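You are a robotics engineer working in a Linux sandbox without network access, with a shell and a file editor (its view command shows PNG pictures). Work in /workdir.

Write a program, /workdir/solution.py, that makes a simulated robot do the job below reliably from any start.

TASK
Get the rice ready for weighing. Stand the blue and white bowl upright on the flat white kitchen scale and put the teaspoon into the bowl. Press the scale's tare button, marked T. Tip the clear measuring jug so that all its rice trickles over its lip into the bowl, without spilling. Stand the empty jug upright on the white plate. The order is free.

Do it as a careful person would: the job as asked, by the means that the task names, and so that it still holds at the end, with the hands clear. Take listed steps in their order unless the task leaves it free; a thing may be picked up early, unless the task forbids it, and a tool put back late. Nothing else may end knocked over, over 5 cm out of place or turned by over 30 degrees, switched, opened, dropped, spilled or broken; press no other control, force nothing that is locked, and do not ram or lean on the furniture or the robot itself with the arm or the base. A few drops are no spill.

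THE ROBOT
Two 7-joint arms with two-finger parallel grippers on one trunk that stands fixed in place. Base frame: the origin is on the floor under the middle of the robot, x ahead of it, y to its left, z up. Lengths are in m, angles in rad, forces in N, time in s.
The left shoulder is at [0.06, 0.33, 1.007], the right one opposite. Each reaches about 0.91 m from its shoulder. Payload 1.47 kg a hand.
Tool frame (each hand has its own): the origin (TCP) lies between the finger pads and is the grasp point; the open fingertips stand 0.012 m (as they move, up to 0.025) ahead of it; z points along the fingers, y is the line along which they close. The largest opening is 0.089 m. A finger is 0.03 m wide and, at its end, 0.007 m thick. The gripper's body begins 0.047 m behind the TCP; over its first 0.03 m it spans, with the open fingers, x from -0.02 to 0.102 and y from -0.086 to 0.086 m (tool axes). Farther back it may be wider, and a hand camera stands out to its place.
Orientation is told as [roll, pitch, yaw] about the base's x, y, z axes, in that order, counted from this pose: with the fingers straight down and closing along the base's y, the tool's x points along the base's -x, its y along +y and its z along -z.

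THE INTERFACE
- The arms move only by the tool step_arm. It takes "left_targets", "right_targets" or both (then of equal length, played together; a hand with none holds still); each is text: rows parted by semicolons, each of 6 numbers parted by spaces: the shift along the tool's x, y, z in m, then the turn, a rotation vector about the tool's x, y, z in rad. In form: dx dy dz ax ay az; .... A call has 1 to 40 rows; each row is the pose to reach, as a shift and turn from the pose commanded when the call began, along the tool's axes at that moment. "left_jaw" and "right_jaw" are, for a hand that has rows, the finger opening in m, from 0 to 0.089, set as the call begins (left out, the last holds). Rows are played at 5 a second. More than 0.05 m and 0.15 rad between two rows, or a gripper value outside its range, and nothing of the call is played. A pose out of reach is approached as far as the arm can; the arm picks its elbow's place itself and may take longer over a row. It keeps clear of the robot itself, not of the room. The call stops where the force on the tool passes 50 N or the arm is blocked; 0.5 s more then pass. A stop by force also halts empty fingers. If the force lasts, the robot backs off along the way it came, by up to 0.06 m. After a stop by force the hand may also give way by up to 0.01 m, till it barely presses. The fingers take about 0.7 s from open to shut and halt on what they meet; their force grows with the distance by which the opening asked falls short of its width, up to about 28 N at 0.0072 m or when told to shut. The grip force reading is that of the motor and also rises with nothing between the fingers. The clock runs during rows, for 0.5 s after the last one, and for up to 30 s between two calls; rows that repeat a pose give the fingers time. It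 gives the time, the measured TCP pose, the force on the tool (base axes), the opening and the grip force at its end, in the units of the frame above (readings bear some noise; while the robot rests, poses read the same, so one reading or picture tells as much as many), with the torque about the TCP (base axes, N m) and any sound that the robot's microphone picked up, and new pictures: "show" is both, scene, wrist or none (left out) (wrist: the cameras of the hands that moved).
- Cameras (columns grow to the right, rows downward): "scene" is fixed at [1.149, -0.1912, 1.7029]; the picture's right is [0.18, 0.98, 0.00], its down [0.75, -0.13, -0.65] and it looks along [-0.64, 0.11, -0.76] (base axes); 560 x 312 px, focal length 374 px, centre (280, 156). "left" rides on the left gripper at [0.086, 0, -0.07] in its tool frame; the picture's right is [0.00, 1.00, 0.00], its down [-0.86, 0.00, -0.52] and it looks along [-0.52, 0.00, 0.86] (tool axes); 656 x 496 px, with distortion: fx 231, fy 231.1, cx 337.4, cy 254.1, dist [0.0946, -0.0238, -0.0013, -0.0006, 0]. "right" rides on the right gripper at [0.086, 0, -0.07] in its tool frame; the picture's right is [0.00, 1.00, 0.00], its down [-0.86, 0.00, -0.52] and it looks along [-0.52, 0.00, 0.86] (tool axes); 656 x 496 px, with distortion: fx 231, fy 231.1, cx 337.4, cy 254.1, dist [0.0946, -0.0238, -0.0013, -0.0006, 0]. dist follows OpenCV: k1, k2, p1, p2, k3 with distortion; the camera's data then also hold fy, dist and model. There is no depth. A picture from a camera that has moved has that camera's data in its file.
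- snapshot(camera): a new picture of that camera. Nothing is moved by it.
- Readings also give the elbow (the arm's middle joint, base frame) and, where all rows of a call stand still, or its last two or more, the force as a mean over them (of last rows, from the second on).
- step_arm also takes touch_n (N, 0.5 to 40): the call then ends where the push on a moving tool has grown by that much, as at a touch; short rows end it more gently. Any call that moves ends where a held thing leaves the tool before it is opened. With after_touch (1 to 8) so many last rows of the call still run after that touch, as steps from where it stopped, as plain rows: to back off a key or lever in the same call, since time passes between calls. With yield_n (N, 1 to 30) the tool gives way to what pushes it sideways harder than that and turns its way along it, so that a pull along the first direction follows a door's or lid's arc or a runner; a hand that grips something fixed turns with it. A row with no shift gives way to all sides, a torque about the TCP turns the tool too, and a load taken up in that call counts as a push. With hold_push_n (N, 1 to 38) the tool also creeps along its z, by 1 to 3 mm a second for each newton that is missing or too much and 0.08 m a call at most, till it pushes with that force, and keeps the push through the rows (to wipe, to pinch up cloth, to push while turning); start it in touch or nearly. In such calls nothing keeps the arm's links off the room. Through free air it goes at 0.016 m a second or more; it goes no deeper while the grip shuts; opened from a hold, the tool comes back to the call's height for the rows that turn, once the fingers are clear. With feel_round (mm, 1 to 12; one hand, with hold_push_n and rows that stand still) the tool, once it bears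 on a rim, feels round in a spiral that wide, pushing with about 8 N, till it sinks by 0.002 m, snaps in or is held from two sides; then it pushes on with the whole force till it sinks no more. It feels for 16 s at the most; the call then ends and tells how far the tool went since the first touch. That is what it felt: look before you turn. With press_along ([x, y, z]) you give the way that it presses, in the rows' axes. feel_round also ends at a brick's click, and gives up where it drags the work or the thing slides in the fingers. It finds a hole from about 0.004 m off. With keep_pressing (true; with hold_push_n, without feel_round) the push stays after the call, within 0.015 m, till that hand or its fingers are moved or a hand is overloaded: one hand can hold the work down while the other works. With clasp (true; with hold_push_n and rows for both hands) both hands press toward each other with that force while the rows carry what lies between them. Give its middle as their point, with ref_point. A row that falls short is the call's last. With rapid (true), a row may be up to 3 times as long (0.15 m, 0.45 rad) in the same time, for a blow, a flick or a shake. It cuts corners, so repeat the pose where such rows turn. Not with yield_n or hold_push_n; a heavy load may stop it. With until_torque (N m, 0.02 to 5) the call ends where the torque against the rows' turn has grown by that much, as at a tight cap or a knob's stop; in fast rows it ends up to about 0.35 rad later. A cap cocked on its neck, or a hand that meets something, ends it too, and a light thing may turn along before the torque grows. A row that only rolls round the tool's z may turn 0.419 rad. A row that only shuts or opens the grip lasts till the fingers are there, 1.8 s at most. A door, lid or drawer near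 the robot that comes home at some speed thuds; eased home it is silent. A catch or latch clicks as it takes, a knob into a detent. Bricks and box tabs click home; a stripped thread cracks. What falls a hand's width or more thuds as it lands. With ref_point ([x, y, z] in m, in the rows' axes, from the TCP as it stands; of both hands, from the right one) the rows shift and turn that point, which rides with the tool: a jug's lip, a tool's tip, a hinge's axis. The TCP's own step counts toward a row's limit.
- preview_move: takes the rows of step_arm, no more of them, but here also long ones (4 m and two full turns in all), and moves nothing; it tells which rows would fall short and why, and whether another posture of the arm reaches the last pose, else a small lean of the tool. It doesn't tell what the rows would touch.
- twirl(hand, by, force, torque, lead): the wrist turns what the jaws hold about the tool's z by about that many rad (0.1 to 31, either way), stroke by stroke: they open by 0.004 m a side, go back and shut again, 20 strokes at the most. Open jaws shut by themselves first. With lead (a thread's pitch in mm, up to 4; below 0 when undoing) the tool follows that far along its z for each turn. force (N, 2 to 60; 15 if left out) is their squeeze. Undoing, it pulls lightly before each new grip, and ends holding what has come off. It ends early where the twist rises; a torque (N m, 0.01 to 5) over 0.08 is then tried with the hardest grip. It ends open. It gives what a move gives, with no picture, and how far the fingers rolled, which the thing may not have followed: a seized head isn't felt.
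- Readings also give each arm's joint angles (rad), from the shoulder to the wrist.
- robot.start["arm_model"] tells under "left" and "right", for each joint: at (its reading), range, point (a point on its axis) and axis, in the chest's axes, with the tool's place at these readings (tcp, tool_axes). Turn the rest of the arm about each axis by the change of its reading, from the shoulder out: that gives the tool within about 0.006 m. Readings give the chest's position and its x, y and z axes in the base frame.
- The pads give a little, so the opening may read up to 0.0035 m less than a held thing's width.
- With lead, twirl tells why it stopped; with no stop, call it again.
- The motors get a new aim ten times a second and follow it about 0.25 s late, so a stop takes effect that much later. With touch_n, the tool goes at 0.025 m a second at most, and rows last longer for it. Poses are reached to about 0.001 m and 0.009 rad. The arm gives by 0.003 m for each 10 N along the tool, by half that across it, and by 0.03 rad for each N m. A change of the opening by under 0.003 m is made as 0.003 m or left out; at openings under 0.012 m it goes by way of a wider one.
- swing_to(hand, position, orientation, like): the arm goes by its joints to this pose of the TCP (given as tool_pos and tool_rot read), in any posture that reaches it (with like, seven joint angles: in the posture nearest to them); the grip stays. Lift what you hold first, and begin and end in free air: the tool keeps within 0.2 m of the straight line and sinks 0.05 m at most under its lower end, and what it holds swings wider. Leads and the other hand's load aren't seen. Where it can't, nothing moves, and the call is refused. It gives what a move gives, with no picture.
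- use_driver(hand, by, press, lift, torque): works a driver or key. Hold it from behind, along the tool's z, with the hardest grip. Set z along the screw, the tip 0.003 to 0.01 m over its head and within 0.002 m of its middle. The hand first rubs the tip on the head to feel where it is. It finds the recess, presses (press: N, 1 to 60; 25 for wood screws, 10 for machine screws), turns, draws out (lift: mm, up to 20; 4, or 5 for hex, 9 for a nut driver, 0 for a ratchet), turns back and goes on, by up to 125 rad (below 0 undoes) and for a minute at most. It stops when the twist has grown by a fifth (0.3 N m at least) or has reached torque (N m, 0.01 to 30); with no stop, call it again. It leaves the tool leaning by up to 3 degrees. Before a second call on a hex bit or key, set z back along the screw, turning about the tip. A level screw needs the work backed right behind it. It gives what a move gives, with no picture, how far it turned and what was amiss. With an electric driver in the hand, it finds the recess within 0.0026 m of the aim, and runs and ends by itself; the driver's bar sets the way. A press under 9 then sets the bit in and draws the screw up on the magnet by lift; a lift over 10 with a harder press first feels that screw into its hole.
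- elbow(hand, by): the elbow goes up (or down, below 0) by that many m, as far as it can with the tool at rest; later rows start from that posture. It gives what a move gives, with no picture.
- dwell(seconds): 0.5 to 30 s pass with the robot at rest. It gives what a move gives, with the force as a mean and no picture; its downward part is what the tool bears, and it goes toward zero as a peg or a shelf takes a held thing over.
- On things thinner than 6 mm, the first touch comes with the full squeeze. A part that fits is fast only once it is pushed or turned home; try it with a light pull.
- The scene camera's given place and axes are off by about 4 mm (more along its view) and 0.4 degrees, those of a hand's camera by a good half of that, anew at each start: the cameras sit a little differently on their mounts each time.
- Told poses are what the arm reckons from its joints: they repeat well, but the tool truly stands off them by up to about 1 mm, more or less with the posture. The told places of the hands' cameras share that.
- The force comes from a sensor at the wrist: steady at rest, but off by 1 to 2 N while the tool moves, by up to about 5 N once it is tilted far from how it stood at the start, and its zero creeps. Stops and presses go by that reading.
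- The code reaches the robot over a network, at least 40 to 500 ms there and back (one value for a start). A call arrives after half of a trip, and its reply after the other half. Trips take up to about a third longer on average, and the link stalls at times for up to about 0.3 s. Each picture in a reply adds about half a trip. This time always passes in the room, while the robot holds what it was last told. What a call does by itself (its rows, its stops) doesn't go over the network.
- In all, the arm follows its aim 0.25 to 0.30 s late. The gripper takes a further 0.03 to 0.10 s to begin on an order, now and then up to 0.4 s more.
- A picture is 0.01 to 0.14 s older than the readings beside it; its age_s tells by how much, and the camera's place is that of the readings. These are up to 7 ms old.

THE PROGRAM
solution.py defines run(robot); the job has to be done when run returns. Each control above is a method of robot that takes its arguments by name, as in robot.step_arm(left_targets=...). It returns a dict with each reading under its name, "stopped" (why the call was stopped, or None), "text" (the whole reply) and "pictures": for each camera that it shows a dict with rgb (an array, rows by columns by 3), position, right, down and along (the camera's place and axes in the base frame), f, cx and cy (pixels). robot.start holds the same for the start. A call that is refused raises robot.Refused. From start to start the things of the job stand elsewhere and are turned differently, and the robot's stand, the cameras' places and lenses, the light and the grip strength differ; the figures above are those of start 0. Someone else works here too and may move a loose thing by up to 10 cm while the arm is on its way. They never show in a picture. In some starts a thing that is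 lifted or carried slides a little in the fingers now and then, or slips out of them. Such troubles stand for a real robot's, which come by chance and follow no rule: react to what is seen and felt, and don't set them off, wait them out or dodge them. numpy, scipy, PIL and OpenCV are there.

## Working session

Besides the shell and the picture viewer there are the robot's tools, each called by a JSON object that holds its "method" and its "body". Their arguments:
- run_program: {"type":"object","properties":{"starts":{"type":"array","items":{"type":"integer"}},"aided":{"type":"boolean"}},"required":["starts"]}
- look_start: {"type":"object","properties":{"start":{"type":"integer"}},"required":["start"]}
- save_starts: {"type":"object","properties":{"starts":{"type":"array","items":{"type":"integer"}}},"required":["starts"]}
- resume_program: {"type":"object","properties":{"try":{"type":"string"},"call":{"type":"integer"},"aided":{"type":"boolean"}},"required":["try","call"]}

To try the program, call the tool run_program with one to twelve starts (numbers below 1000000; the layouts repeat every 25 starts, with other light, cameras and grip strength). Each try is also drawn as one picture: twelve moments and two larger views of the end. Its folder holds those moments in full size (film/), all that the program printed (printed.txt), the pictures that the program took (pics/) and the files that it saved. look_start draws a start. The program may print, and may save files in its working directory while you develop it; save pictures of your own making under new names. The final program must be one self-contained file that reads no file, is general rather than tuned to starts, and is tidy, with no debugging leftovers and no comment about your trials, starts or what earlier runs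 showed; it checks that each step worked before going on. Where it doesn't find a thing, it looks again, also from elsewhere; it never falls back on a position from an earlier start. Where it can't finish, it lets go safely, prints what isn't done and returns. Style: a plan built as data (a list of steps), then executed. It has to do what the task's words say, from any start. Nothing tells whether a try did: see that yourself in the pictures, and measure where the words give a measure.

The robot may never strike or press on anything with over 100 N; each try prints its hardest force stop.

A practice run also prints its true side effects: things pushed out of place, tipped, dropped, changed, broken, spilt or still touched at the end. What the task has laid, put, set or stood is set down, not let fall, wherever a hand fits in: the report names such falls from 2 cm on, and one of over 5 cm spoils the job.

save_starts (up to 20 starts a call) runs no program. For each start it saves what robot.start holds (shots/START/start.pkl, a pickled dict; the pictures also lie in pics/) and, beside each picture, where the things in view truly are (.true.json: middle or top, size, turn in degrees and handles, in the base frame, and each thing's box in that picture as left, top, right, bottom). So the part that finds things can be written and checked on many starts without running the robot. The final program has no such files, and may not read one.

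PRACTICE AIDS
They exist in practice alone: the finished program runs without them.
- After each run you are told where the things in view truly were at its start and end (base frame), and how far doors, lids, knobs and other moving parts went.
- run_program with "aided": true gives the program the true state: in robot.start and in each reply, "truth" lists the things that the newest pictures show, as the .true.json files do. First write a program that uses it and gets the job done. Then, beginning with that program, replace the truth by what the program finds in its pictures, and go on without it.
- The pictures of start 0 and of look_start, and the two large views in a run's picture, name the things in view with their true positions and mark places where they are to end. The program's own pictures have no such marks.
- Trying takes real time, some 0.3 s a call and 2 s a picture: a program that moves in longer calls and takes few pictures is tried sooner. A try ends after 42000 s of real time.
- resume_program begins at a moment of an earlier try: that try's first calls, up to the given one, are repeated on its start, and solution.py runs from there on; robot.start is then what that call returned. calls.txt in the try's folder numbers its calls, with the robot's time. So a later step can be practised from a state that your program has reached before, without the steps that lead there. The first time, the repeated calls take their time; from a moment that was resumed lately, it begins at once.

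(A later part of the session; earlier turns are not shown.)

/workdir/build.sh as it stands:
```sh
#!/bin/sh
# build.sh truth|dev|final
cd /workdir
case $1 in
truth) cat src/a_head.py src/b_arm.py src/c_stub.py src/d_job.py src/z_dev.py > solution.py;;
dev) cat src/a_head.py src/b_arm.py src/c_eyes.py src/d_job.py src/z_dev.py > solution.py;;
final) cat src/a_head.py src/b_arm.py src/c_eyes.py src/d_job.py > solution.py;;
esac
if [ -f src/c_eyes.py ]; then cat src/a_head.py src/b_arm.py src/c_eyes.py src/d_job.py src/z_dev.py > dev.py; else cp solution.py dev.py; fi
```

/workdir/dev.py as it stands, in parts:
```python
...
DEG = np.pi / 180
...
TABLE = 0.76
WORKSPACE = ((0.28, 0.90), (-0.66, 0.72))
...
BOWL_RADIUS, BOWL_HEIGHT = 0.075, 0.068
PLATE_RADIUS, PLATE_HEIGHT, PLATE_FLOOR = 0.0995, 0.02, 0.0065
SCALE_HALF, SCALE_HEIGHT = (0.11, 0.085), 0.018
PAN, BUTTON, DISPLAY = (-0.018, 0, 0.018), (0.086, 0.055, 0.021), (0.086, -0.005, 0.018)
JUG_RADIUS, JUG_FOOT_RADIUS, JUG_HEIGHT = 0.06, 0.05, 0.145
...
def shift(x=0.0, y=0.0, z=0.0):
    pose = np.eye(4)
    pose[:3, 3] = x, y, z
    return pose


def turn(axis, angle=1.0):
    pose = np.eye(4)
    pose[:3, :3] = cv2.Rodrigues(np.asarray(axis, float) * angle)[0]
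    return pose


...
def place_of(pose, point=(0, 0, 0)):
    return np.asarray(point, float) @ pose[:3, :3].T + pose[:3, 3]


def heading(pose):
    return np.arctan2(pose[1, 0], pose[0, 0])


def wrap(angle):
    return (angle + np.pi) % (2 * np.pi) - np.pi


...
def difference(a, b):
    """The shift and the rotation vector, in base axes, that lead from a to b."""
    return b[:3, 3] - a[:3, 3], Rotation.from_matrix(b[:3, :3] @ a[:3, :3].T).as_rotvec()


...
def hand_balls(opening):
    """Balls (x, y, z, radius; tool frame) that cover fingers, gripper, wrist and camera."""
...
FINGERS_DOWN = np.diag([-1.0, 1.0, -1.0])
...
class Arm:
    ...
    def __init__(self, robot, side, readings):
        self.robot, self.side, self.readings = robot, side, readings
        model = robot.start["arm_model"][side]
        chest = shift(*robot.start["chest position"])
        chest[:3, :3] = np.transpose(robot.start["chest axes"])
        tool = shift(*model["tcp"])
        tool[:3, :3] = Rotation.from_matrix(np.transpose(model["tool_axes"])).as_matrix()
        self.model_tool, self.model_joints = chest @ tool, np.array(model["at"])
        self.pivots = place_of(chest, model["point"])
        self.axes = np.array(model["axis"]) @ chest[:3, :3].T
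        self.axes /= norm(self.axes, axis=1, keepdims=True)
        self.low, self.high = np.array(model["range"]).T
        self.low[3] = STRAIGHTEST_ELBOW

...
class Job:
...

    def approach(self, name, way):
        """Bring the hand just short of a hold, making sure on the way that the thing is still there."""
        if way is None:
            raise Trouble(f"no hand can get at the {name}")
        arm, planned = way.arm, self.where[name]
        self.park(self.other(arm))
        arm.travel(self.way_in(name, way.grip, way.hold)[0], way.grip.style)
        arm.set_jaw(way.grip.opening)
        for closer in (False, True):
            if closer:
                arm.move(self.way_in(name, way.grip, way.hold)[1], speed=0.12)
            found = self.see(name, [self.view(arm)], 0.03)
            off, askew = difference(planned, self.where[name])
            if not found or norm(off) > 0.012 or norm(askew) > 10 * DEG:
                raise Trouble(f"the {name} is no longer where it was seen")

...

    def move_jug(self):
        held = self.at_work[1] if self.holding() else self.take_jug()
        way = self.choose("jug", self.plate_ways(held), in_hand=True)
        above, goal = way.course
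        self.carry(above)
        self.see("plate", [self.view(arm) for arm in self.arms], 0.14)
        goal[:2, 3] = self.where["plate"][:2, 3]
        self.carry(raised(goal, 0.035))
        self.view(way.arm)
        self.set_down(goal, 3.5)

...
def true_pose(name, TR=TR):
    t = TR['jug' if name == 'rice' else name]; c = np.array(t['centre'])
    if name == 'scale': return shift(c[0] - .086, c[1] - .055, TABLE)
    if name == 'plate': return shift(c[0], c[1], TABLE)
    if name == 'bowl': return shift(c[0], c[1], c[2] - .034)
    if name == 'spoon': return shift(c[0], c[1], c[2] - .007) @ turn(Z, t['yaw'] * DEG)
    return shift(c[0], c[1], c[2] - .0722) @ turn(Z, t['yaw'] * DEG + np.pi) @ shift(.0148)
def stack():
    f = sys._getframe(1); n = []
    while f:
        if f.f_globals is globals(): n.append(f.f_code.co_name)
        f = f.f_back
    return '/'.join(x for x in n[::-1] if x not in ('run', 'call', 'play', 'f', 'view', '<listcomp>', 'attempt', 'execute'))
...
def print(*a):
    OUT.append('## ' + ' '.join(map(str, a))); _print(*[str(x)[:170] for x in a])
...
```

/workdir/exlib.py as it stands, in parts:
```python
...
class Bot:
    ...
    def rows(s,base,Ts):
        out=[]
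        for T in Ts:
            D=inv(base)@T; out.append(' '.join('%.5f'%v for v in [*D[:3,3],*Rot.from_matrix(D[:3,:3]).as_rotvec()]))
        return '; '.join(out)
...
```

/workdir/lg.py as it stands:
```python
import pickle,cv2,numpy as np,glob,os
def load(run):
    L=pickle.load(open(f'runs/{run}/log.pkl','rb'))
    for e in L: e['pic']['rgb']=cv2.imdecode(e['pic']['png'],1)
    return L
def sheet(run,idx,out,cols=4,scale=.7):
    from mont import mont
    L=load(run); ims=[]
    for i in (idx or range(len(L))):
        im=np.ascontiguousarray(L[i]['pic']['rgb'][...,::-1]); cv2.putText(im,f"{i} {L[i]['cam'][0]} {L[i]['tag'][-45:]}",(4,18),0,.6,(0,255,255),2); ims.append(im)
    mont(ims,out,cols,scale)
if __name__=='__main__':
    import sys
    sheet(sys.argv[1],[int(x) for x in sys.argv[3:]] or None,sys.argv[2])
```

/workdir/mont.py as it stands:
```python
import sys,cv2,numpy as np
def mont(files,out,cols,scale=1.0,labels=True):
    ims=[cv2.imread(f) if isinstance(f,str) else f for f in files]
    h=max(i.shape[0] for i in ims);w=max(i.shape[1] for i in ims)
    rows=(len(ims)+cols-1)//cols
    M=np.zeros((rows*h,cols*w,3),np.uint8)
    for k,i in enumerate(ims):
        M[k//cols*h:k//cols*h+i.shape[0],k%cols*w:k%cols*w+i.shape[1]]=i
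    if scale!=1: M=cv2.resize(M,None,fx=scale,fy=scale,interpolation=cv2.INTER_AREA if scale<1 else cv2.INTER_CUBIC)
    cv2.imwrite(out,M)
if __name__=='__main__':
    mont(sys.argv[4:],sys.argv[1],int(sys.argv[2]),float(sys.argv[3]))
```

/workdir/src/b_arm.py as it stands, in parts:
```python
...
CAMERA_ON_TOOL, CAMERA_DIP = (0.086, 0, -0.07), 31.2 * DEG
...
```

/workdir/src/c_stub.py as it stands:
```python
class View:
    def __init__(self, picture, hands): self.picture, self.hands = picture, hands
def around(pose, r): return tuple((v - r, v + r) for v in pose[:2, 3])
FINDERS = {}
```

View /workdir/v/a.png

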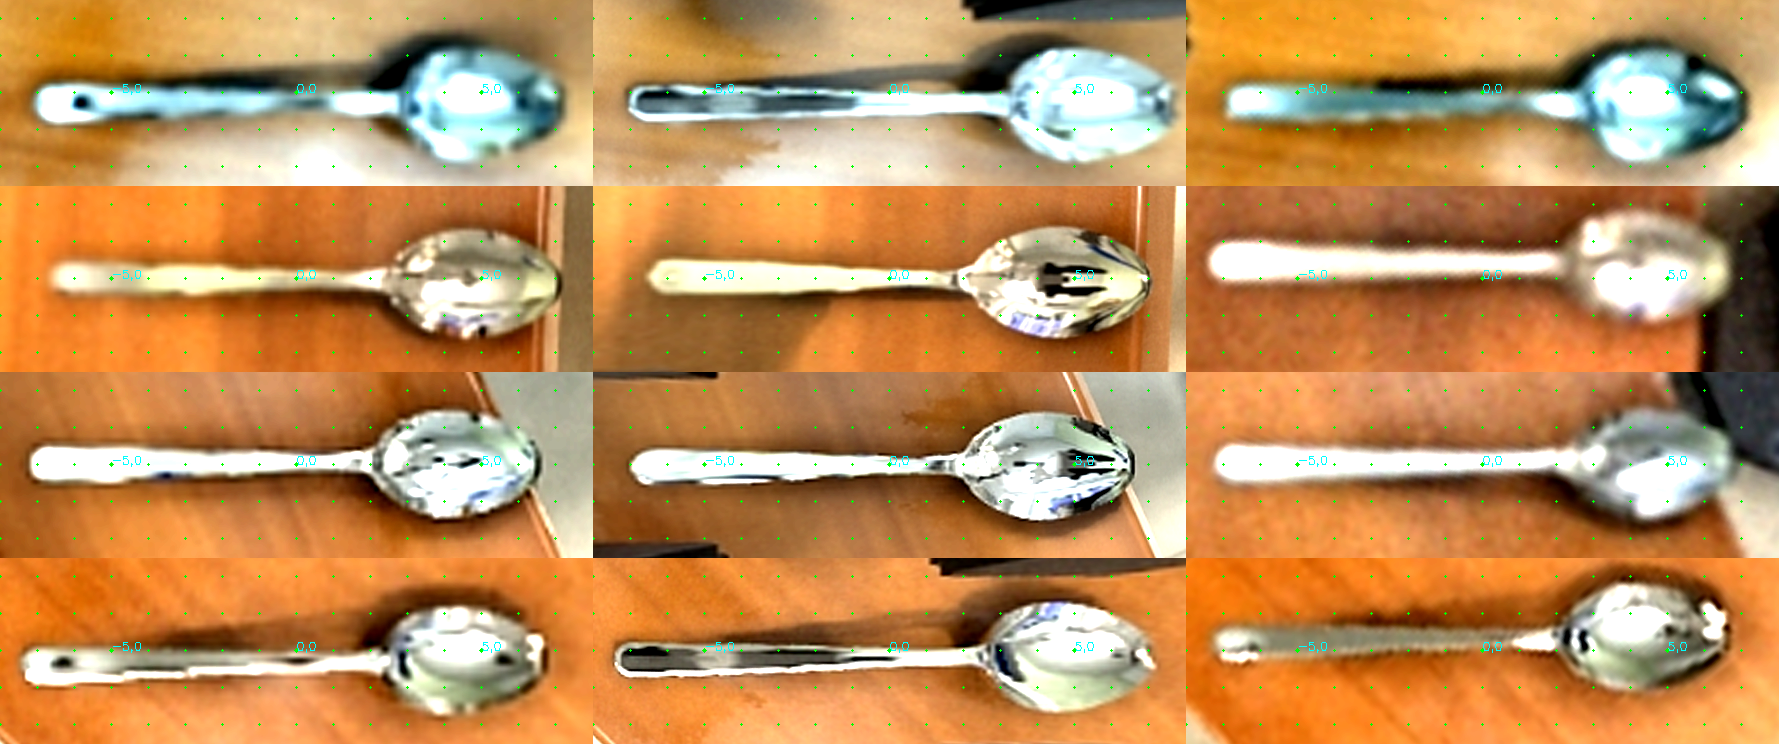

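View /workdir/v/b.png

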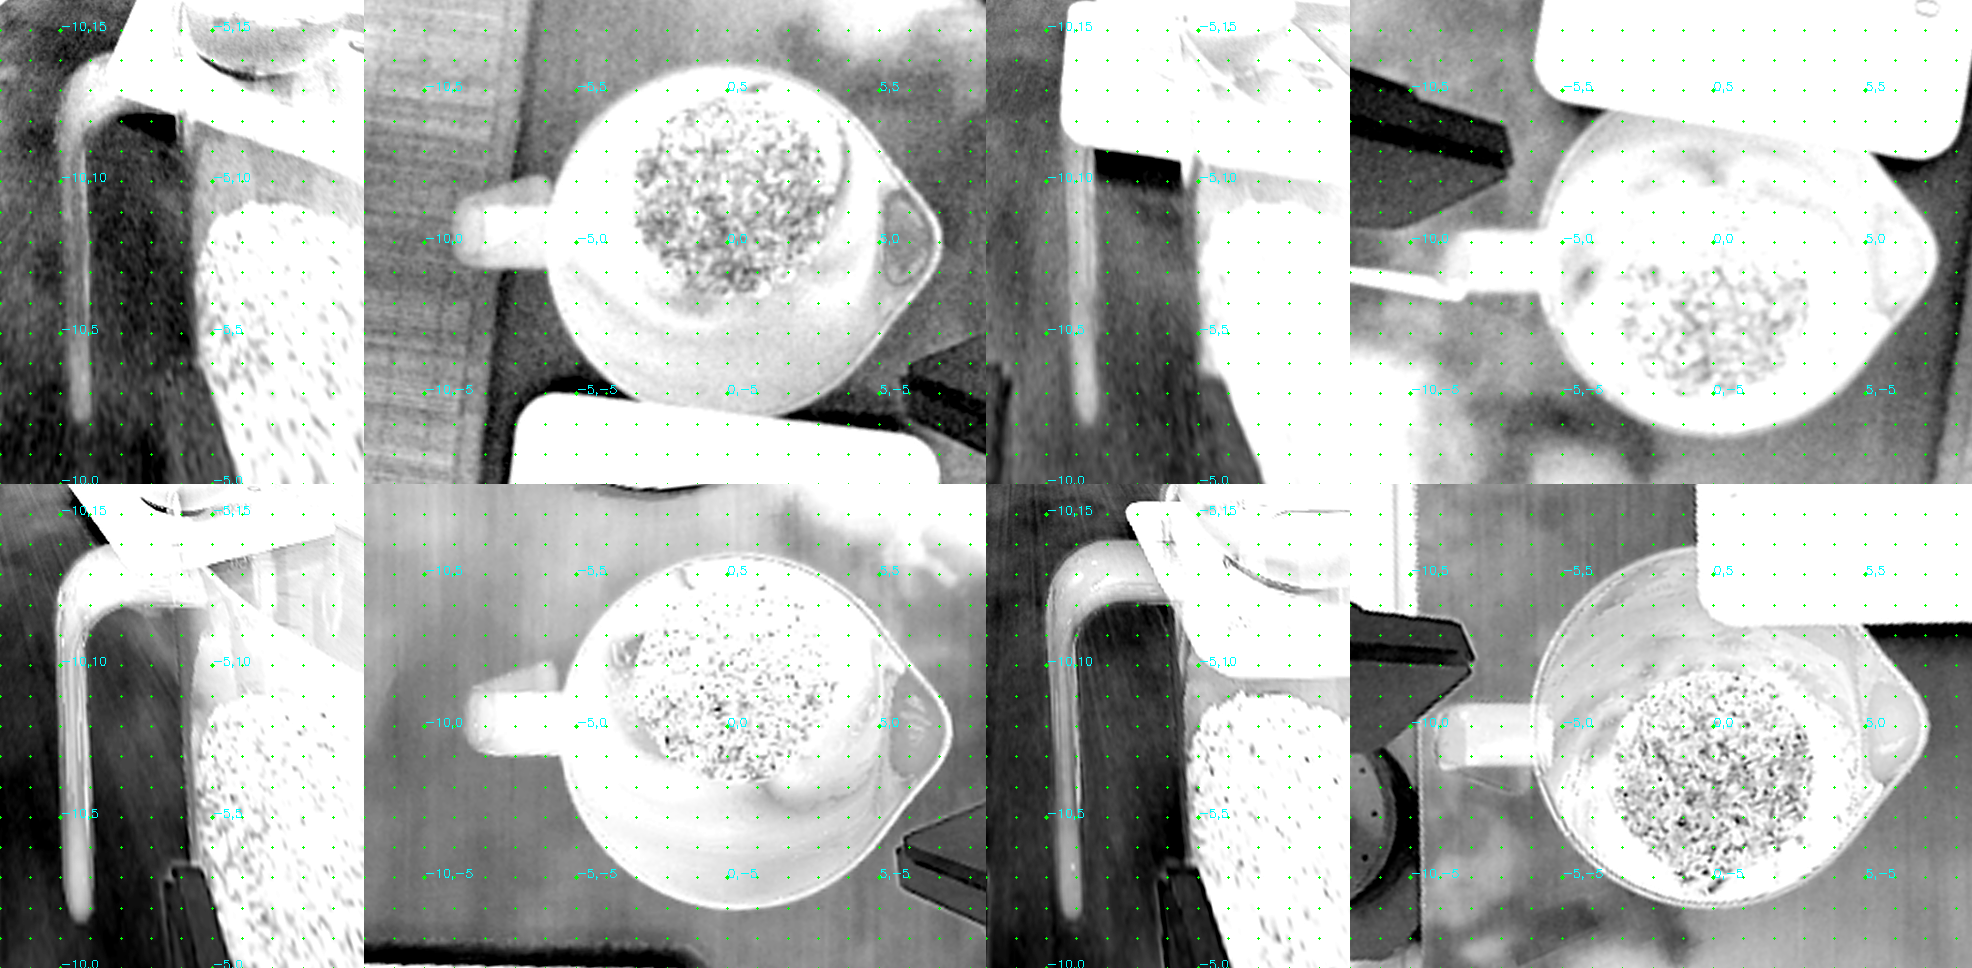

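```bash
cd /workdir; cat > src/c_eyes.py <<'E'
# -------------------------------------------------------------------- eyes

class View:
    """A hand camera's picture as maps of cues, less what the hands hide."""

    def __init__(self, picture, hands):
        self.origin = np.float32(picture["position"])
        self.axes = np.float32([picture["right"], picture["down"], picture["along"]])
        self.lens = np.array([[picture["f"], 0, picture["cx"]], [0, picture["fy"], picture["cy"]], [0, 0, 1]])
        self.distortion = np.array(picture["dist"])
        light = np.log(cv2.GaussianBlur(np.float32(picture["rgb"]), (0, 0), 0.6) + 12)
        red, green, blue = cv2.split(light)
        grain = np.sqrt(np.abs(cv2.cornerMinEigenVal(green, 5)))
        grey = np.exp(-np.square(cv2.blur(blue - red, (5, 5)) / 0.4))
        self.cues = {"white": light.min(axis=2), "dark": -green, "pale": blue, "cool": blue - red,
                     "grainy": np.log(grain * grey + 0.008)}
        self.hidden = self.hidden_by(hands, green.shape)

    def hidden_by(self, hands, shape):
        """The pixels whose rays meet a hand."""
        grid = np.float32(np.dstack(np.meshgrid(np.arange(2, shape[1], 4), np.arange(2, shape[0], 4))))
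        rays = cv2.undistortPoints(grid.reshape(-1, 1, 2), self.lens, self.distortion)[:, 0]
        rays = np.column_stack([rays, np.ones(len(rays))]) @ self.axes
        rays /= norm(rays, axis=1, keepdims=True)
        hidden = np.zeros(len(rays), bool)
        for pose, opening in hands:
            for *centre, radius in hand_balls(opening):
                toward = place_of(pose, centre) - self.origin
                if norm(toward) > 0.04:
                    hidden |= rays @ toward > np.sqrt(max(0.0, toward @ toward - radius ** 2))
        return cv2.resize(np.uint8(hidden).reshape(grid.shape[:2]), shape[::-1]) > 0

    def sample(self, cue, points, blur=0.0):
        """A cue's values at points (rows, columns, 3) of the room; NaN where they don't show."""
        x, y, depth = np.moveaxis((points - self.origin) @ self.axes.T, -1, 0)
        depth = np.maximum(depth, 0.01)
        x, y = x / depth, y / depth
        k1, k2, p1, p2, k3 = self.distortion.tolist()
        r2 = np.minimum(x * x + y * y, 4.0)
        gain = 1 + r2 * (k1 + r2 * (k2 + r2 * k3)) + 2 * (p1 * y + p2 * x)
        (fx, _, cx), (_, fy, cy), _ = self.lens.tolist()
        image = cv2.GaussianBlur(self.cues[cue], (0, 0), max(0.1, blur * fx / (self.origin[2] - TABLE)))
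        image[self.hidden] = np.nan
        return cv2.remap(image, cx + fx * (x * gain + p2 * r2), cy + fy * (y * gain + p1 * r2),
                         cv2.INTER_LINEAR, borderValue=np.nan)


# A piece of a thing's outline: just inside its points the cue is higher than just outside,
# by about the contrast or more.  Depth is how far inside one can look and still be on it.
Edge = namedtuple("Edge", "cue contrast depth points normals")


def outline(discs, height, count):
    """Points and outward normals, evenly spread round the hull of level discs (x, y, radius)."""
    angles = np.linspace(0, 2 * np.pi, 721)
    normals = np.column_stack([np.cos(angles), np.sin(angles), 0 * angles])
    discs = np.array(discs, float)
    outermost = discs[np.argmax(normals[:, :2] @ discs[:, :2].T + discs[:, 2], axis=1)]
    points = outermost * (1, 1, 0) + outermost[:, 2:] * normals + height * Z
    run = np.cumsum(norm(np.diff(points, axis=0, prepend=points[:1]), axis=1))
    marks = (np.arange(count) + 0.5) / count * run[-1]
    return [np.column_stack([np.interp(marks, run, column) for column in rows.T]) for rows in (points, normals)]


def strip(start, end, across, count):
    """Points and outward normals along both sides of a strip."""
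    middle, across = np.linspace(start, end, count), np.array(across, float)
    return np.vstack([middle + across, middle - across]), np.repeat([across, -across], count, 0) / norm(across)


def spoon_edges(cue, pose=np.eye(4)):
    head = outline([(0.031, 0, 0.008), (0.042, 0, 0.0145), (0.058, 0, 0.009)], 0.009, 10)
    handle = outline([(-0.066, 0, 0.0045), (0.018, 0, 0.003)], 0.006, 21)
    return [Edge(cue, 0.12, depth, place_of(pose, points), normals @ pose[:3, :3].T)
            for depth, (points, normals) in ((0.008, head), (0.003, handle))]


SCALE_OUTLINE = outline([(x, y, 0.014) for x in (-0.095, 0.095) for y in (-0.07, 0.07)], SCALE_HEIGHT, 40)
JUG_RIM = outline([(0, 0, JUG_RADIUS - 0.0005), (0.056, 0, 0.016)], JUG_HEIGHT - 0.001, 48)

# How a thing looks: its edges, whether its turn matters, and the score from which it counts as seen.
Look = namedtuple("Look", "edges turns enough")
LOOKS = {
    "plate": Look([Edge("white", 0.2, 1, *outline([(0, 0, PLATE_RADIUS)], PLATE_HEIGHT, 40))], False, 0.4),
    "bowl": Look([Edge("white", 0.1, 1, *outline([(0, 0, BOWL_RADIUS - 0.001)], BOWL_HEIGHT, 40))], False, 0.4),
    "scale": Look([Edge("white", 0.2, 1, *SCALE_OUTLINE),
                   Edge("dark", 0.3, 0.004, *outline([(*BUTTON[:2], 0.009)], BUTTON[2], 8))], True, 0.3),
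    "spoon": Look(spoon_edges("cool"), True, 0.3),
    "rice": Look([Edge("grainy", 0.5, 1, *outline([(0, 0, 0.05)], 0.03, 24))], False, 0.3),
    "jug": Look([Edge("pale", 0.06, 1, *JUG_RIM),
                 Edge("pale", 0.06, 1, *strip((-0.066, 0, 0.132), (-0.088, 0, 0.131), (0, 0.0105, 0), 5)),
                 Edge("pale", 0.06, 0.004, *strip((-0.0955, 0, 0.11), (-0.093, 0, 0.03), (0.0045, 0, 0), 6))], True, 0.3),
}


def edge_scores(views, edge, trials, height, reach):
    """How well an edge shows, from -1 to 1, for each trial pose (x, y, turn)."""
    probes = np.vstack([edge.points - min(reach, edge.depth) * edge.normals, edge.points + reach * edge.normals])
    x, y, angle = np.float32(trials.T[..., None])
    px, py, pz = np.float32(probes.T)
    cos, sin = np.cos(angle), np.sin(angle)
    points = np.dstack(np.broadcast_arrays(x + cos * px - sin * py, y + sin * px + cos * py, pz + np.float32(height)))
    values = np.array([view.sample(edge.cue, points, 0.5 * reach - 0.001) for view in views])
    steps = np.subtract(*np.split(values, 2, axis=2))
    shown = np.isfinite(steps).sum(axis=0)
    votes = np.nansum(steps / (np.abs(steps) + edge.contrast), axis=0) / np.maximum(shown, 1)
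    return votes.sum(axis=1) / np.maximum((shown > 0).sum(axis=1), 0.6 * len(edge.points))


def scores(views, look, trials, height, reach):
    """How well a thing shows in each trial pose; a weak edge counts more than a strong one."""
    parts = np.hstack([[edge_scores(views, edge, batch, height, reach) for edge in look.edges]
                       for batch in np.array_split(trials, len(trials) // 8000 + 1)])
    return (parts.mean(axis=0) + parts.min(axis=0)) / 2


def match(views, look, area, height=TABLE, turns=(-np.pi, np.pi)):
    """The pose within an area at which a thing shows best, searched from coarse to fine, and its score."""
    stride = np.array([0.008, 0.008, 0.008 / 0.07])
    spans = [np.arange(low, high + step, step) for (low, high), step in zip((*area, turns), stride)]
    trials = np.stack(np.meshgrid(*spans[:2], spans[2] if look.turns else [0.0]), axis=-1).reshape(-1, 3)
    around_one = np.array(list(product((-1, 0, 1), (-1, 0, 1), (-1, 0, 1) if look.turns else (0,))))
    for reach, kept in ((0.007, 150), (0.004, 60), (0.0025, 20), (0.002, 8), (0.002, 1)):
        marks = scores(views, look, trials, height, reach)
        best = trials[np.argsort(-marks)[:kept]]
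        stride /= 2
        trials = np.unique((best[:, None] + around_one * stride).reshape(-1, 3).round(6), axis=0)
    x, y, angle = best[0]
    return shift(x, y, height) @ turn(Z, angle), marks.max()


def around(pose, r):
    return tuple((v - r, v + r) for v in pose[:2, 3])


FINDERS = {}


E
./build.sh truth; cat > t2.py <<'E'
from lg import *; from mont import mont
from dev import *
def view(e):
    hands=[]
    for h in ('left','right'):
        P=shift(*e['st'][h+'_tool_pos']); P[:3,:3]=Rotation.from_euler('xyz',e['st'][h+'_tool_rot']).as_matrix()@FINGERS_DOWN
        hands.append((P,e['st'][h+'_finger_gap']))
    return View(e['pic'],hands)
if __name__=='__main__':
    L=load('006_start3'); ims=[]
    for i in (0,1,5,11,15,24):
        e=L[i]; v=view(e); im=e['pic']['rgb'][...,::-1].copy(); im[v.hidden,1]=160; ims.append(im)
        ims.append(cv2.cvtColor(np.clip((v.cues['grainy']-np.log(.008))*110,0,255).astype(np.uint8),cv2.COLOR_GRAY2BGR))
    mont(ims,'v/a.png',4,.7)
E
python t2.py
```

```text
(no output)
```

View /workdir/v/a.png

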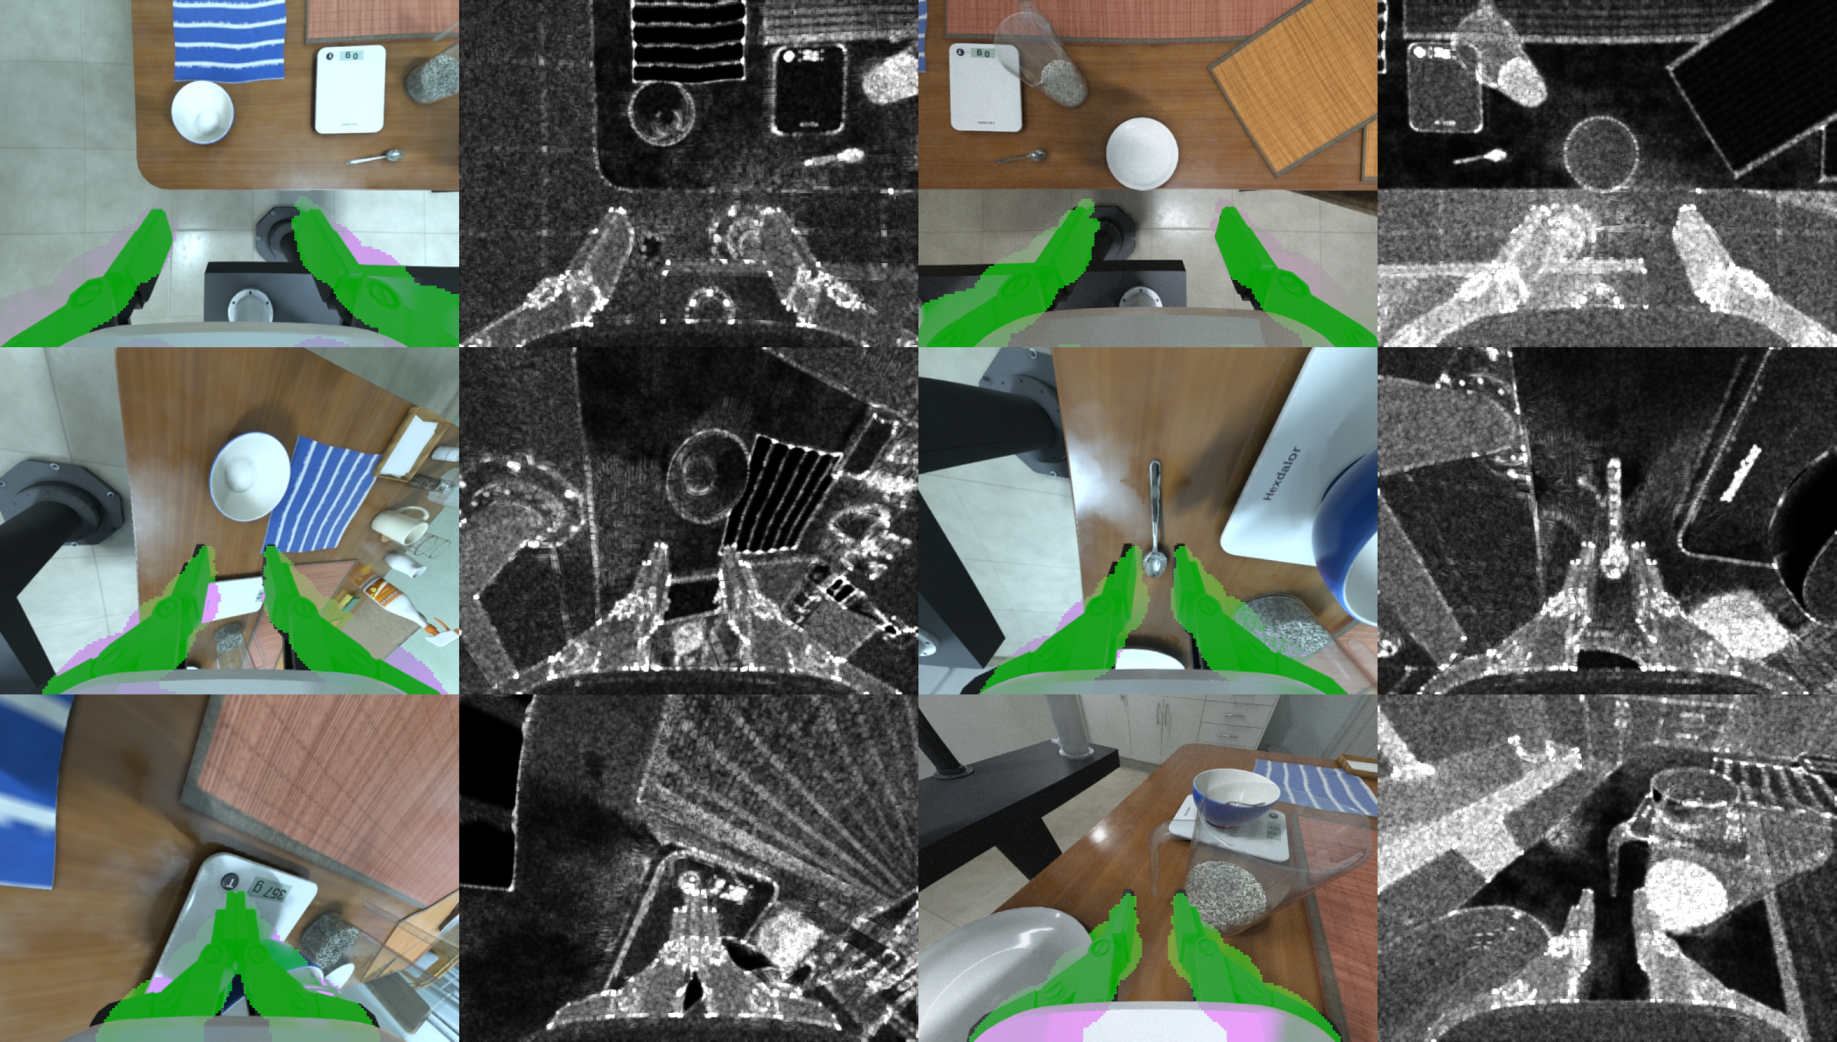

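```bash
cd /workdir; python - <<'E'
import re
s=open('src/c_eyes.py').read()
s=s.replace("""        light = np.log(cv2.GaussianBlur(np.float32(picture["rgb"]), (0, 0), 0.6) + 12)
""","""        rgb = cv2.GaussianBlur(np.float32(picture["rgb"]), (0, 0), 0.6)
        light = np.log(rgb + 12)
""").replace("cv2.cornerMinEigenVal(green, 5)","cv2.cornerMinEigenVal(rgb.mean(axis=2), 5)").replace("grain * grey + 0.008","grain * grey + 1")
open('src/c_eyes.py','w').write(s)
E
./build.sh truth; cat > ev.py <<'E'
import sys,time,glob,os
from lg import *
from dev import *
import dev; print=dev._print
from t2 import view
def cases(L):
    i=0
    for i,e in enumerate(L):
        t=e['tag']; nxt=L[i+1] if i+1<len(L) else None
        if t=='survey/overview' and e['cam']=='left':
            for n in ('scale','plate','bowl','rice','spoon'): yield i,n,[e,nxt],None
        if t.endswith('locate_jug/view_from_above') and nxt and nxt['tag']==t and L[i-1]['tag']!=t: yield i,'jug',[e,nxt],.14
        if t.endswith('locate/view_from_above'): yield i,'spoon' if 'spoon' in t else 'bowl',[e],.14
        if t.endswith('approach'): yield i,'spoon' if 'spoon' in t else 'bowl' if 'bowl' in t else 'scale' if 'tare' in t else 'jug',[e],.03
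        if t=='pour' and e['cam']=='left': yield i,'bowl',[e,nxt],.14
        if t=='move_jug' and e['cam']=='left': yield i,'plate',[e,nxt],.14
if __name__=='__main__':
  names=sys.argv[1].split(','); rng=np.random.default_rng(0); rows=[]
  for run in sys.argv[2:]:
    L=load(run)
    for i,n,es,r in cases(L):
        if n not in names: continue
        T=true_pose(n,es[-1]['truth']); vs=[view(e) for e in es]; t0=time.time()
        area=WORKSPACE if r is None else around(shift(*rng.uniform(-.4*r,.4*r,2))@T,r)
        h=heading(T); turns=(h-.3,h+.3) if r==.03 else (-np.pi,np.pi)
        P,s=match(vs,LOOKS[n],area,T[2,3],turns); o,a=difference(T,P); dt=time.time()-t0
        parts=[round(float(edge_scores(vs,ed,np.array([[*P[:2,3],heading(P)]]),T[2,3],.002)[0]),2) for ed in LOOKS[n].edges]
        rows.append((n,es[0]['tag'][-36:],f"{run[-9:]} {i:2d} s{s:.2f} {parts} err {o[0]*1e3:.1f} {o[1]*1e3:.1f} {wrap(heading(P)-h)/DEG*LOOKS[n].turns:.1f} {dt:.1f}s"+(' BAD' if norm(o)>.007 else '')))
  for r in sorted(rows): print(*r)
E
python ev.py plate,bowl,scale,rice 006_start3 006_start7 006_start10 006_start16
```

```text
bowl bowl_on_scale/locate/view_from_above 06_start3  8 s0.41 [0.41] err -2.6 -0.8 0.0 0.0s
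bowl bowl_on_scale/locate/view_from_above 06_start7 11 s0.45 [0.45] err -5.9 3.1 0.0 0.0s
bowl bowl_on_scale/locate/view_from_above 6_start10  8 s0.44 [0.44] err 1.4 -0.2 0.0 0.0s
bowl bowl_on_scale/locate/view_from_above 6_start16  8 s0.50 [0.5] err -1.7 5.0 0.0 0.0s
bowl move_bowl/locate/view_from_above 06_start3  4 s0.82 [0.82] err -3.7 -1.3 0.0 0.0s
bowl move_bowl/locate/view_from_above 06_start7  4 s0.89 [0.89] err -3.9 3.3 0.0 0.0s
bowl move_bowl/locate/view_from_above 06_start7  7 s0.90 [0.9] err -4.6 3.5 0.0 0.0s
bowl move_bowl/locate/view_from_above 6_start10  4 s0.86 [0.86] err 2.6 1.8 0.0 0.0s
bowl move_bowl/locate/view_from_above 6_start16  4 s0.89 [0.89] err -2.2 4.7 0.0 0.0s
bowl move_bowl/take/approach 06_start3  5 s0.84 [0.84] err -2.5 -1.1 0.0 0.0s
bowl move_bowl/take/approach 06_start3  6 s0.76 [0.76] err -1.5 -1.6 0.0 0.0s
bowl move_bowl/take/approach 06_start7  5 s0.88 [0.88] err -1.3 3.5 0.0 0.0s
bowl move_bowl/take/approach 06_start7  6 s0.78 [0.78] err -0.4 5.0 0.0 0.0s
bowl move_bowl/take/approach 06_start7  8 s0.88 [0.88] err -2.6 4.0 0.0 0.0s
bowl move_bowl/take/approach 06_start7  9 s0.83 [0.83] err -2.5 4.6 0.0 0.0s
bowl move_bowl/take/approach 6_start10  5 s0.89 [0.89] err 0.9 -0.6 0.0 0.0s
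bowl move_bowl/take/approach 6_start10  6 s0.89 [0.89] err 0.5 -0.0 0.0 0.0s
bowl move_bowl/take/approach 6_start16  5 s0.90 [0.9] err -6.3 2.9 0.0 0.0s
bowl move_bowl/take/approach 6_start16  6 s0.84 [0.84] err -5.3 2.6 0.0 0.0s
bowl pour 06_start3 26 s0.43 [0.43] err -2.0 -1.7 0.0 0.0s
bowl pour 06_start3 28 s0.47 [0.47] err 1.7 -7.3 0.0 0.0s BAD
bowl pour 06_start7 25 s0.41 [0.41] err -5.1 3.6 0.0 0.0s
bowl pour 06_start7 27 s0.43 [0.43] err -5.4 3.1 0.0 0.0s
bowl pour 6_start10 26 s0.47 [0.47] err 4.6 -1.7 0.0 0.0s
bowl pour 6_start10 28 s0.44 [0.44] err 4.9 -1.8 0.0 0.0s
bowl pour 6_start16 22 s0.62 [0.62] err -0.2 2.4 0.0 0.0s
bowl pour 6_start16 24 s0.54 [0.54] err 1.5 3.6 0.0 0.0s
bowl survey/overview 06_start3  0 s0.84 [0.84] err -1.5 -1.0 0.0 0.1s
bowl survey/overview 06_start7  0 s0.88 [0.88] err -4.0 4.0 0.0 0.1s
bowl survey/overview 6_start10  0 s0.86 [0.86] err 4.0 2.0 0.0 0.1s
bowl survey/overview 6_start16  0 s0.89 [0.89] err -0.5 6.0 0.0 0.1s
plate move_jug 06_start3 33 s0.47 [0.47] err 0.2 0.6 0.0 0.0s
plate move_jug 06_start7 32 s0.46 [0.46] err 5.5 -1.5 0.0 0.0s
plate move_jug 6_start10 33 s0.47 [0.47] err -3.2 0.3 0.0 0.0s
plate move_jug 6_start16 29 s0.51 [0.51] err -1.0 -3.0 0.0 0.0s
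plate survey/overview 06_start3  0 s0.79 [0.79] err 0.5 0.0 0.0 0.1s
plate survey/overview 06_start7  0 s0.75 [0.75] err 1.5 -5.5 0.0 0.1s
plate survey/overview 6_start10  0 s0.83 [0.83] err -3.5 4.0 0.0 0.1s
plate survey/overview 6_start16  0 s0.84 [0.84] err -0.5 1.0 0.0 0.1s
rice survey/overview 06_start3  0 s0.25 [0.25] err -9.8 -7.2 0.0 0.0s BAD
rice survey/overview 06_start7  0 s0.36 [0.36] err 246.9 595.7 -0.0 0.0s BAD
rice survey/overview 6_start10  0 s0.33 [0.33] err -0.7 6.8 0.0 0.0s
rice survey/overview 6_start16  0 s0.37 [0.37] err 3.2 -4.2 0.0 0.0s
scale press_tare/approach 06_start3 14 s0.58 [0.54, 0.69] err -2.5 0.9 0.0 0.0s
scale press_tare/approach 06_start3 15 s0.62 [0.6, 0.7] err -1.4 2.6 -0.4 0.0s
scale press_tare/approach 06_start7 17 s0.58 [0.54, 0.71] err -4.8 4.8 -0.8 0.0s
scale press_tare/approach 06_start7 18 s0.74 [0.83, 0.71] err -4.4 3.9 0.0 0.0s
scale press_tare/approach 6_start10 14 s0.57 [0.53, 0.7] err 4.4 3.7 0.4 0.0s
scale press_tare/approach 6_start10 15 s0.70 [0.71, 0.7] err 3.5 4.9 0.4 0.0s
scale press_tare/approach 6_start16 14 s0.61 [0.57, 0.73] err -0.7 7.5 0.4 0.0s BAD
scale press_tare/approach 6_start16 15 s0.74 [0.74, 0.73] err -0.9 7.8 0.4 0.0s BAD
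scale survey/overview 06_start3  0 s0.68 [0.67, 0.7] err -1.5 -3.5 0.1 4.3s
scale survey/overview 06_start7  0 s0.35 [0.35, 0.35] err -2.0 1.5 -4.4 4.1s
scale survey/overview 6_start10  0 s0.46 [0.53, 0.44] err -6.5 1.5 -0.3 4.1s
scale survey/overview 6_start16  0 s0.58 [0.68, 0.55] err -1.5 4.5 0.1 4.4s
```

```bash
cd /workdir; python ev.py spoon,jug 006_start3 006_start7 006_start10 006_start16
```

```text
jug /take_jug/locate_jug/view_from_above 06_start3 17 s0.32 [0.43, 0.44, 0.27] err 4.9 3.2 -5.4 0.7s
jug /take_jug/locate_jug/view_from_above 06_start3 21 s0.50 [0.45, 0.45, 0.73] err -108.8 -112.3 -148.3 0.8s BAD
jug /take_jug/locate_jug/view_from_above 06_start7 20 s0.32 [0.26, 0.43, 0.47] err -61.9 -5.4 133.5 0.7s BAD
jug /take_jug/locate_jug/view_from_above 6_start10 17 s0.41 [0.74, 0.82, 0.23] err -3.6 1.8 1.2 0.8s
jug /take_jug/locate_jug/view_from_above 6_start10 21 s0.47 [0.66, 0.86, 0.33] err -1.3 1.6 0.9 0.7s
jug /take_jug/locate_jug/view_from_above 6_start16 17 s0.32 [0.2, 0.55, 0.56] err -77.1 -20.2 157.8 0.7s BAD
jug _on_plate/locate_jug/view_from_above 06_start3 37 s0.32 [0.3, 0.35, 0.33] err 6.2 1.4 7.8 0.7s
jug _on_plate/locate_jug/view_from_above 06_start7 36 s0.38 [0.4, 0.43, 0.36] err 3.4 -3.9 -4.3 0.7s
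jug _on_plate/locate_jug/view_from_above 6_start10 37 s0.33 [0.27, 0.56, 0.36] err -159.2 35.3 160.6 0.7s BAD
jug _on_plate/locate_jug/view_from_above 6_start16 33 s0.40 [0.33, 0.51, 0.56] err -122.5 -42.9 -77.0 0.7s BAD
jug pour/take_jug/take/approach 06_start3 23 s0.61 [0.54, 0.88, 0.62] err -2.3 1.0 0.4 0.1s
jug pour/take_jug/take/approach 06_start3 24 s0.48 [0.34, 0.7, 0.79] err -0.8 -0.9 0.8 0.1s
jug pour/take_jug/take/approach 06_start7 22 s0.47 [0.34, 0.79, 0.68] err 7.2 1.3 1.2 0.0s BAD
jug pour/take_jug/take/approach 06_start7 23 s0.33 [0.18, 0.49, 0.8] err 0.1 23.9 15.1 0.0s BAD
jug pour/take_jug/take/approach 6_start10 23 s0.84 [0.89, 0.88, 0.82] err -2.9 0.6 0.8 0.0s
jug pour/take_jug/take/approach 6_start10 24 s0.46 [0.29, 0.73, 0.89] err 0.8 3.6 3.3 0.0s
jug pour/take_jug/take/approach 6_start16 19 s0.51 [0.4, 0.86, 0.59] err 0.6 -2.2 -1.6 0.0s
jug pour/take_jug/take/approach 6_start16 20 s0.60 [0.52, 0.76, 0.8] err 2.1 -3.1 -3.3 0.0s
jug pour/take_jug/turn_jug/take/approach 06_start3 19 s0.32 [0.44, 0.81, 0.17] err 2.6 -2.4 1.6 0.0s
jug pour/take_jug/turn_jug/take/approach 06_start3 20 s0.35 [0.6, 0.78, 0.17] err -0.9 -1.2 0.4 0.0s
jug pour/take_jug/turn_jug/take/approach 6_start10 19 s0.58 [0.51, 0.9, 0.51] err -4.5 1.0 0.0 0.0s
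jug pour/take_jug/turn_jug/take/approach 6_start10 20 s0.58 [0.52, 0.88, 0.53] err -5.1 0.7 0.0 0.0s
jug survey/locate_jug/view_from_above 06_start3  2 s0.35 [0.69, 0.83, 0.15] err 0.3 1.2 0.4 0.7s
jug survey/locate_jug/view_from_above 06_start7  2 s0.34 [0.24, 0.63, 0.44] err -66.4 -10.5 137.6 0.7s BAD
jug survey/locate_jug/view_from_above 6_start10  2 s0.40 [0.75, 0.83, 0.2] err -3.4 1.6 1.2 0.7s
jug survey/locate_jug/view_from_above 6_start16  2 s0.30 [0.24, 0.35, 0.49] err -133.7 -60.8 -56.6 0.7s BAD
spoon move_spoon/locate/view_from_above 06_start3  9 s0.65 [0.62, 0.73] err -2.4 -1.6 0.0 0.2s
spoon move_spoon/locate/view_from_above 06_start7 12 s0.58 [0.56, 0.64] err 3.9 -4.0 0.0 0.2s
spoon move_spoon/locate/view_from_above 6_start10  9 s0.62 [0.58, 0.73] err 4.0 -2.0 -1.2 0.2s
spoon move_spoon/locate/view_from_above 6_start16  9 s0.74 [0.73, 0.78] err 1.2 3.5 1.1 0.2s
spoon move_spoon/take/approach 06_start3 10 s0.62 [0.59, 0.69] err -2.0 -1.6 0.0 0.0s
spoon move_spoon/take/approach 06_start3 11 s0.70 [0.69, 0.72] err -1.4 -7.0 -0.4 0.0s BAD
spoon move_spoon/take/approach 06_start7 13 s0.70 [0.67, 0.79] err -2.1 0.5 0.0 0.0s
spoon move_spoon/take/approach 06_start7 14 s0.79 [0.79, 0.79] err -2.5 0.1 -1.2 0.0s
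spoon move_spoon/take/approach 6_start10 10 s0.71 [0.69, 0.77] err 2.3 -1.4 -0.0 0.0s
spoon move_spoon/take/approach 6_start10 11 s0.78 [0.77, 0.8] err 1.9 -0.6 -0.4 0.0s
spoon move_spoon/take/approach 6_start16 10 s0.75 [0.74, 0.76] err -3.3 -0.9 1.2 0.0s
spoon move_spoon/take/approach 6_start16 11 s0.80 [0.81, 0.79] err -1.2 -1.4 0.0 0.0s
spoon survey/overview 06_start3  0 s0.63 [0.63, 0.62] err -0.5 -2.0 0.9 3.1s
spoon survey/overview 06_start7  0 s0.49 [0.47, 0.55] err 311.5 -464.0 120.4 3.3s BAD
spoon survey/overview 6_start10  0 s0.53 [0.52, 0.55] err 311.5 -637.5 146.8 3.5s BAD
spoon survey/overview 6_start16  0 s0.71 [0.72, 0.71] err 0.5 4.0 1.1 3.3s
```

```bash
cd /workdir; cat > t3.py <<'E'
from ev import *
for run in ['006_start3','006_start7','006_start10','006_start16']:
    L=load(run)
    for h in ('left','right'):
        o=[]
        for e in L:
            if e['cam']!=h: continue
            P=shift(*e['st'][h+'_tool_pos']); P[:3,:3]=Rotation.from_euler('xyz',e['st'][h+'_tool_rot']).as_matrix()@FINGERS_DOWN
            p=e['pic']; C=np.eye(4); C[:3,:3]=np.transpose([p['right'],p['down'],p['along']]); C[:3,3]=p['position']
            N=shift(*CAMERA_ON_TOOL)@turn(Y,-CAMERA_DIP)@turn(Z,np.pi/2)
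            s,r=difference(N,inv(P)@C); o.append([*s*1e3,*r/DEG])
        print(run,h,np.mean(o,0).round(2),np.std(o,0).round(2))
E
python t3.py
python - <<'E'
import pickle,numpy as np,cv2
from mont import mont
ims=[]
for s in (3,7,10,16,0,9,30,21):
  for h in ('left','right'):
    st=pickle.load(open(f'shots/{s}/start.pkl','rb')); im=st['pictures'][h]['rgb'][280:496,150:530,::-1].copy()
    im=(255*(im/255.)**.6).astype(np.uint8)
    for x in range(0,380,20):
        for y in range(0,216,20): im[y,x]=(0,255,0)
    cv2.putText(im,f'{s} {h}',(130,20),0,.6,(0,255,255),2); ims.append(im)
mont(ims,'v/a.png',4,1.25)
E
```

```text
006_start3 left [-2.04  0.11 -1.03 -0.03  0.01  0.01] [0.88 1.84 0.58 0.07 0.05 0.05]
006_start3 right [-0.5  -0.24  0.12 -0.04  0.04  0.04] [0.35 0.36 0.27 0.06 0.08 0.06]
006_start7 left [-1.68 -0.8  -0.94  0.04  0.05  0.07] [1.42 1.49 0.38 0.05 0.04 0.04]
006_start7 right [-0.34 -0.05  0.14 -0.02  0.12  0.03] [0.32 0.22 0.18 0.05 0.05 0.06]
006_start10 left [-1.79 -0.45 -1.04  0.07  0.06 -0.01] [0.47 0.98 0.33 0.05 0.12 0.05]
006_start10 right [-0.44 -0.04 -0.01  0.04  0.14 -0.03] [0.27 0.38 0.26 0.09 0.07 0.07]
006_start16 left [-1.   -1.54 -1.   -0.    0.07  0.  ] [1.79 0.84 0.43 0.04 0.03 0.04]
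006_start16 right [-0.44 -0.16  0.23 -0.01  0.05  0.01] [0.27 0.29 0.23 0.04 0.03 0.03]
```

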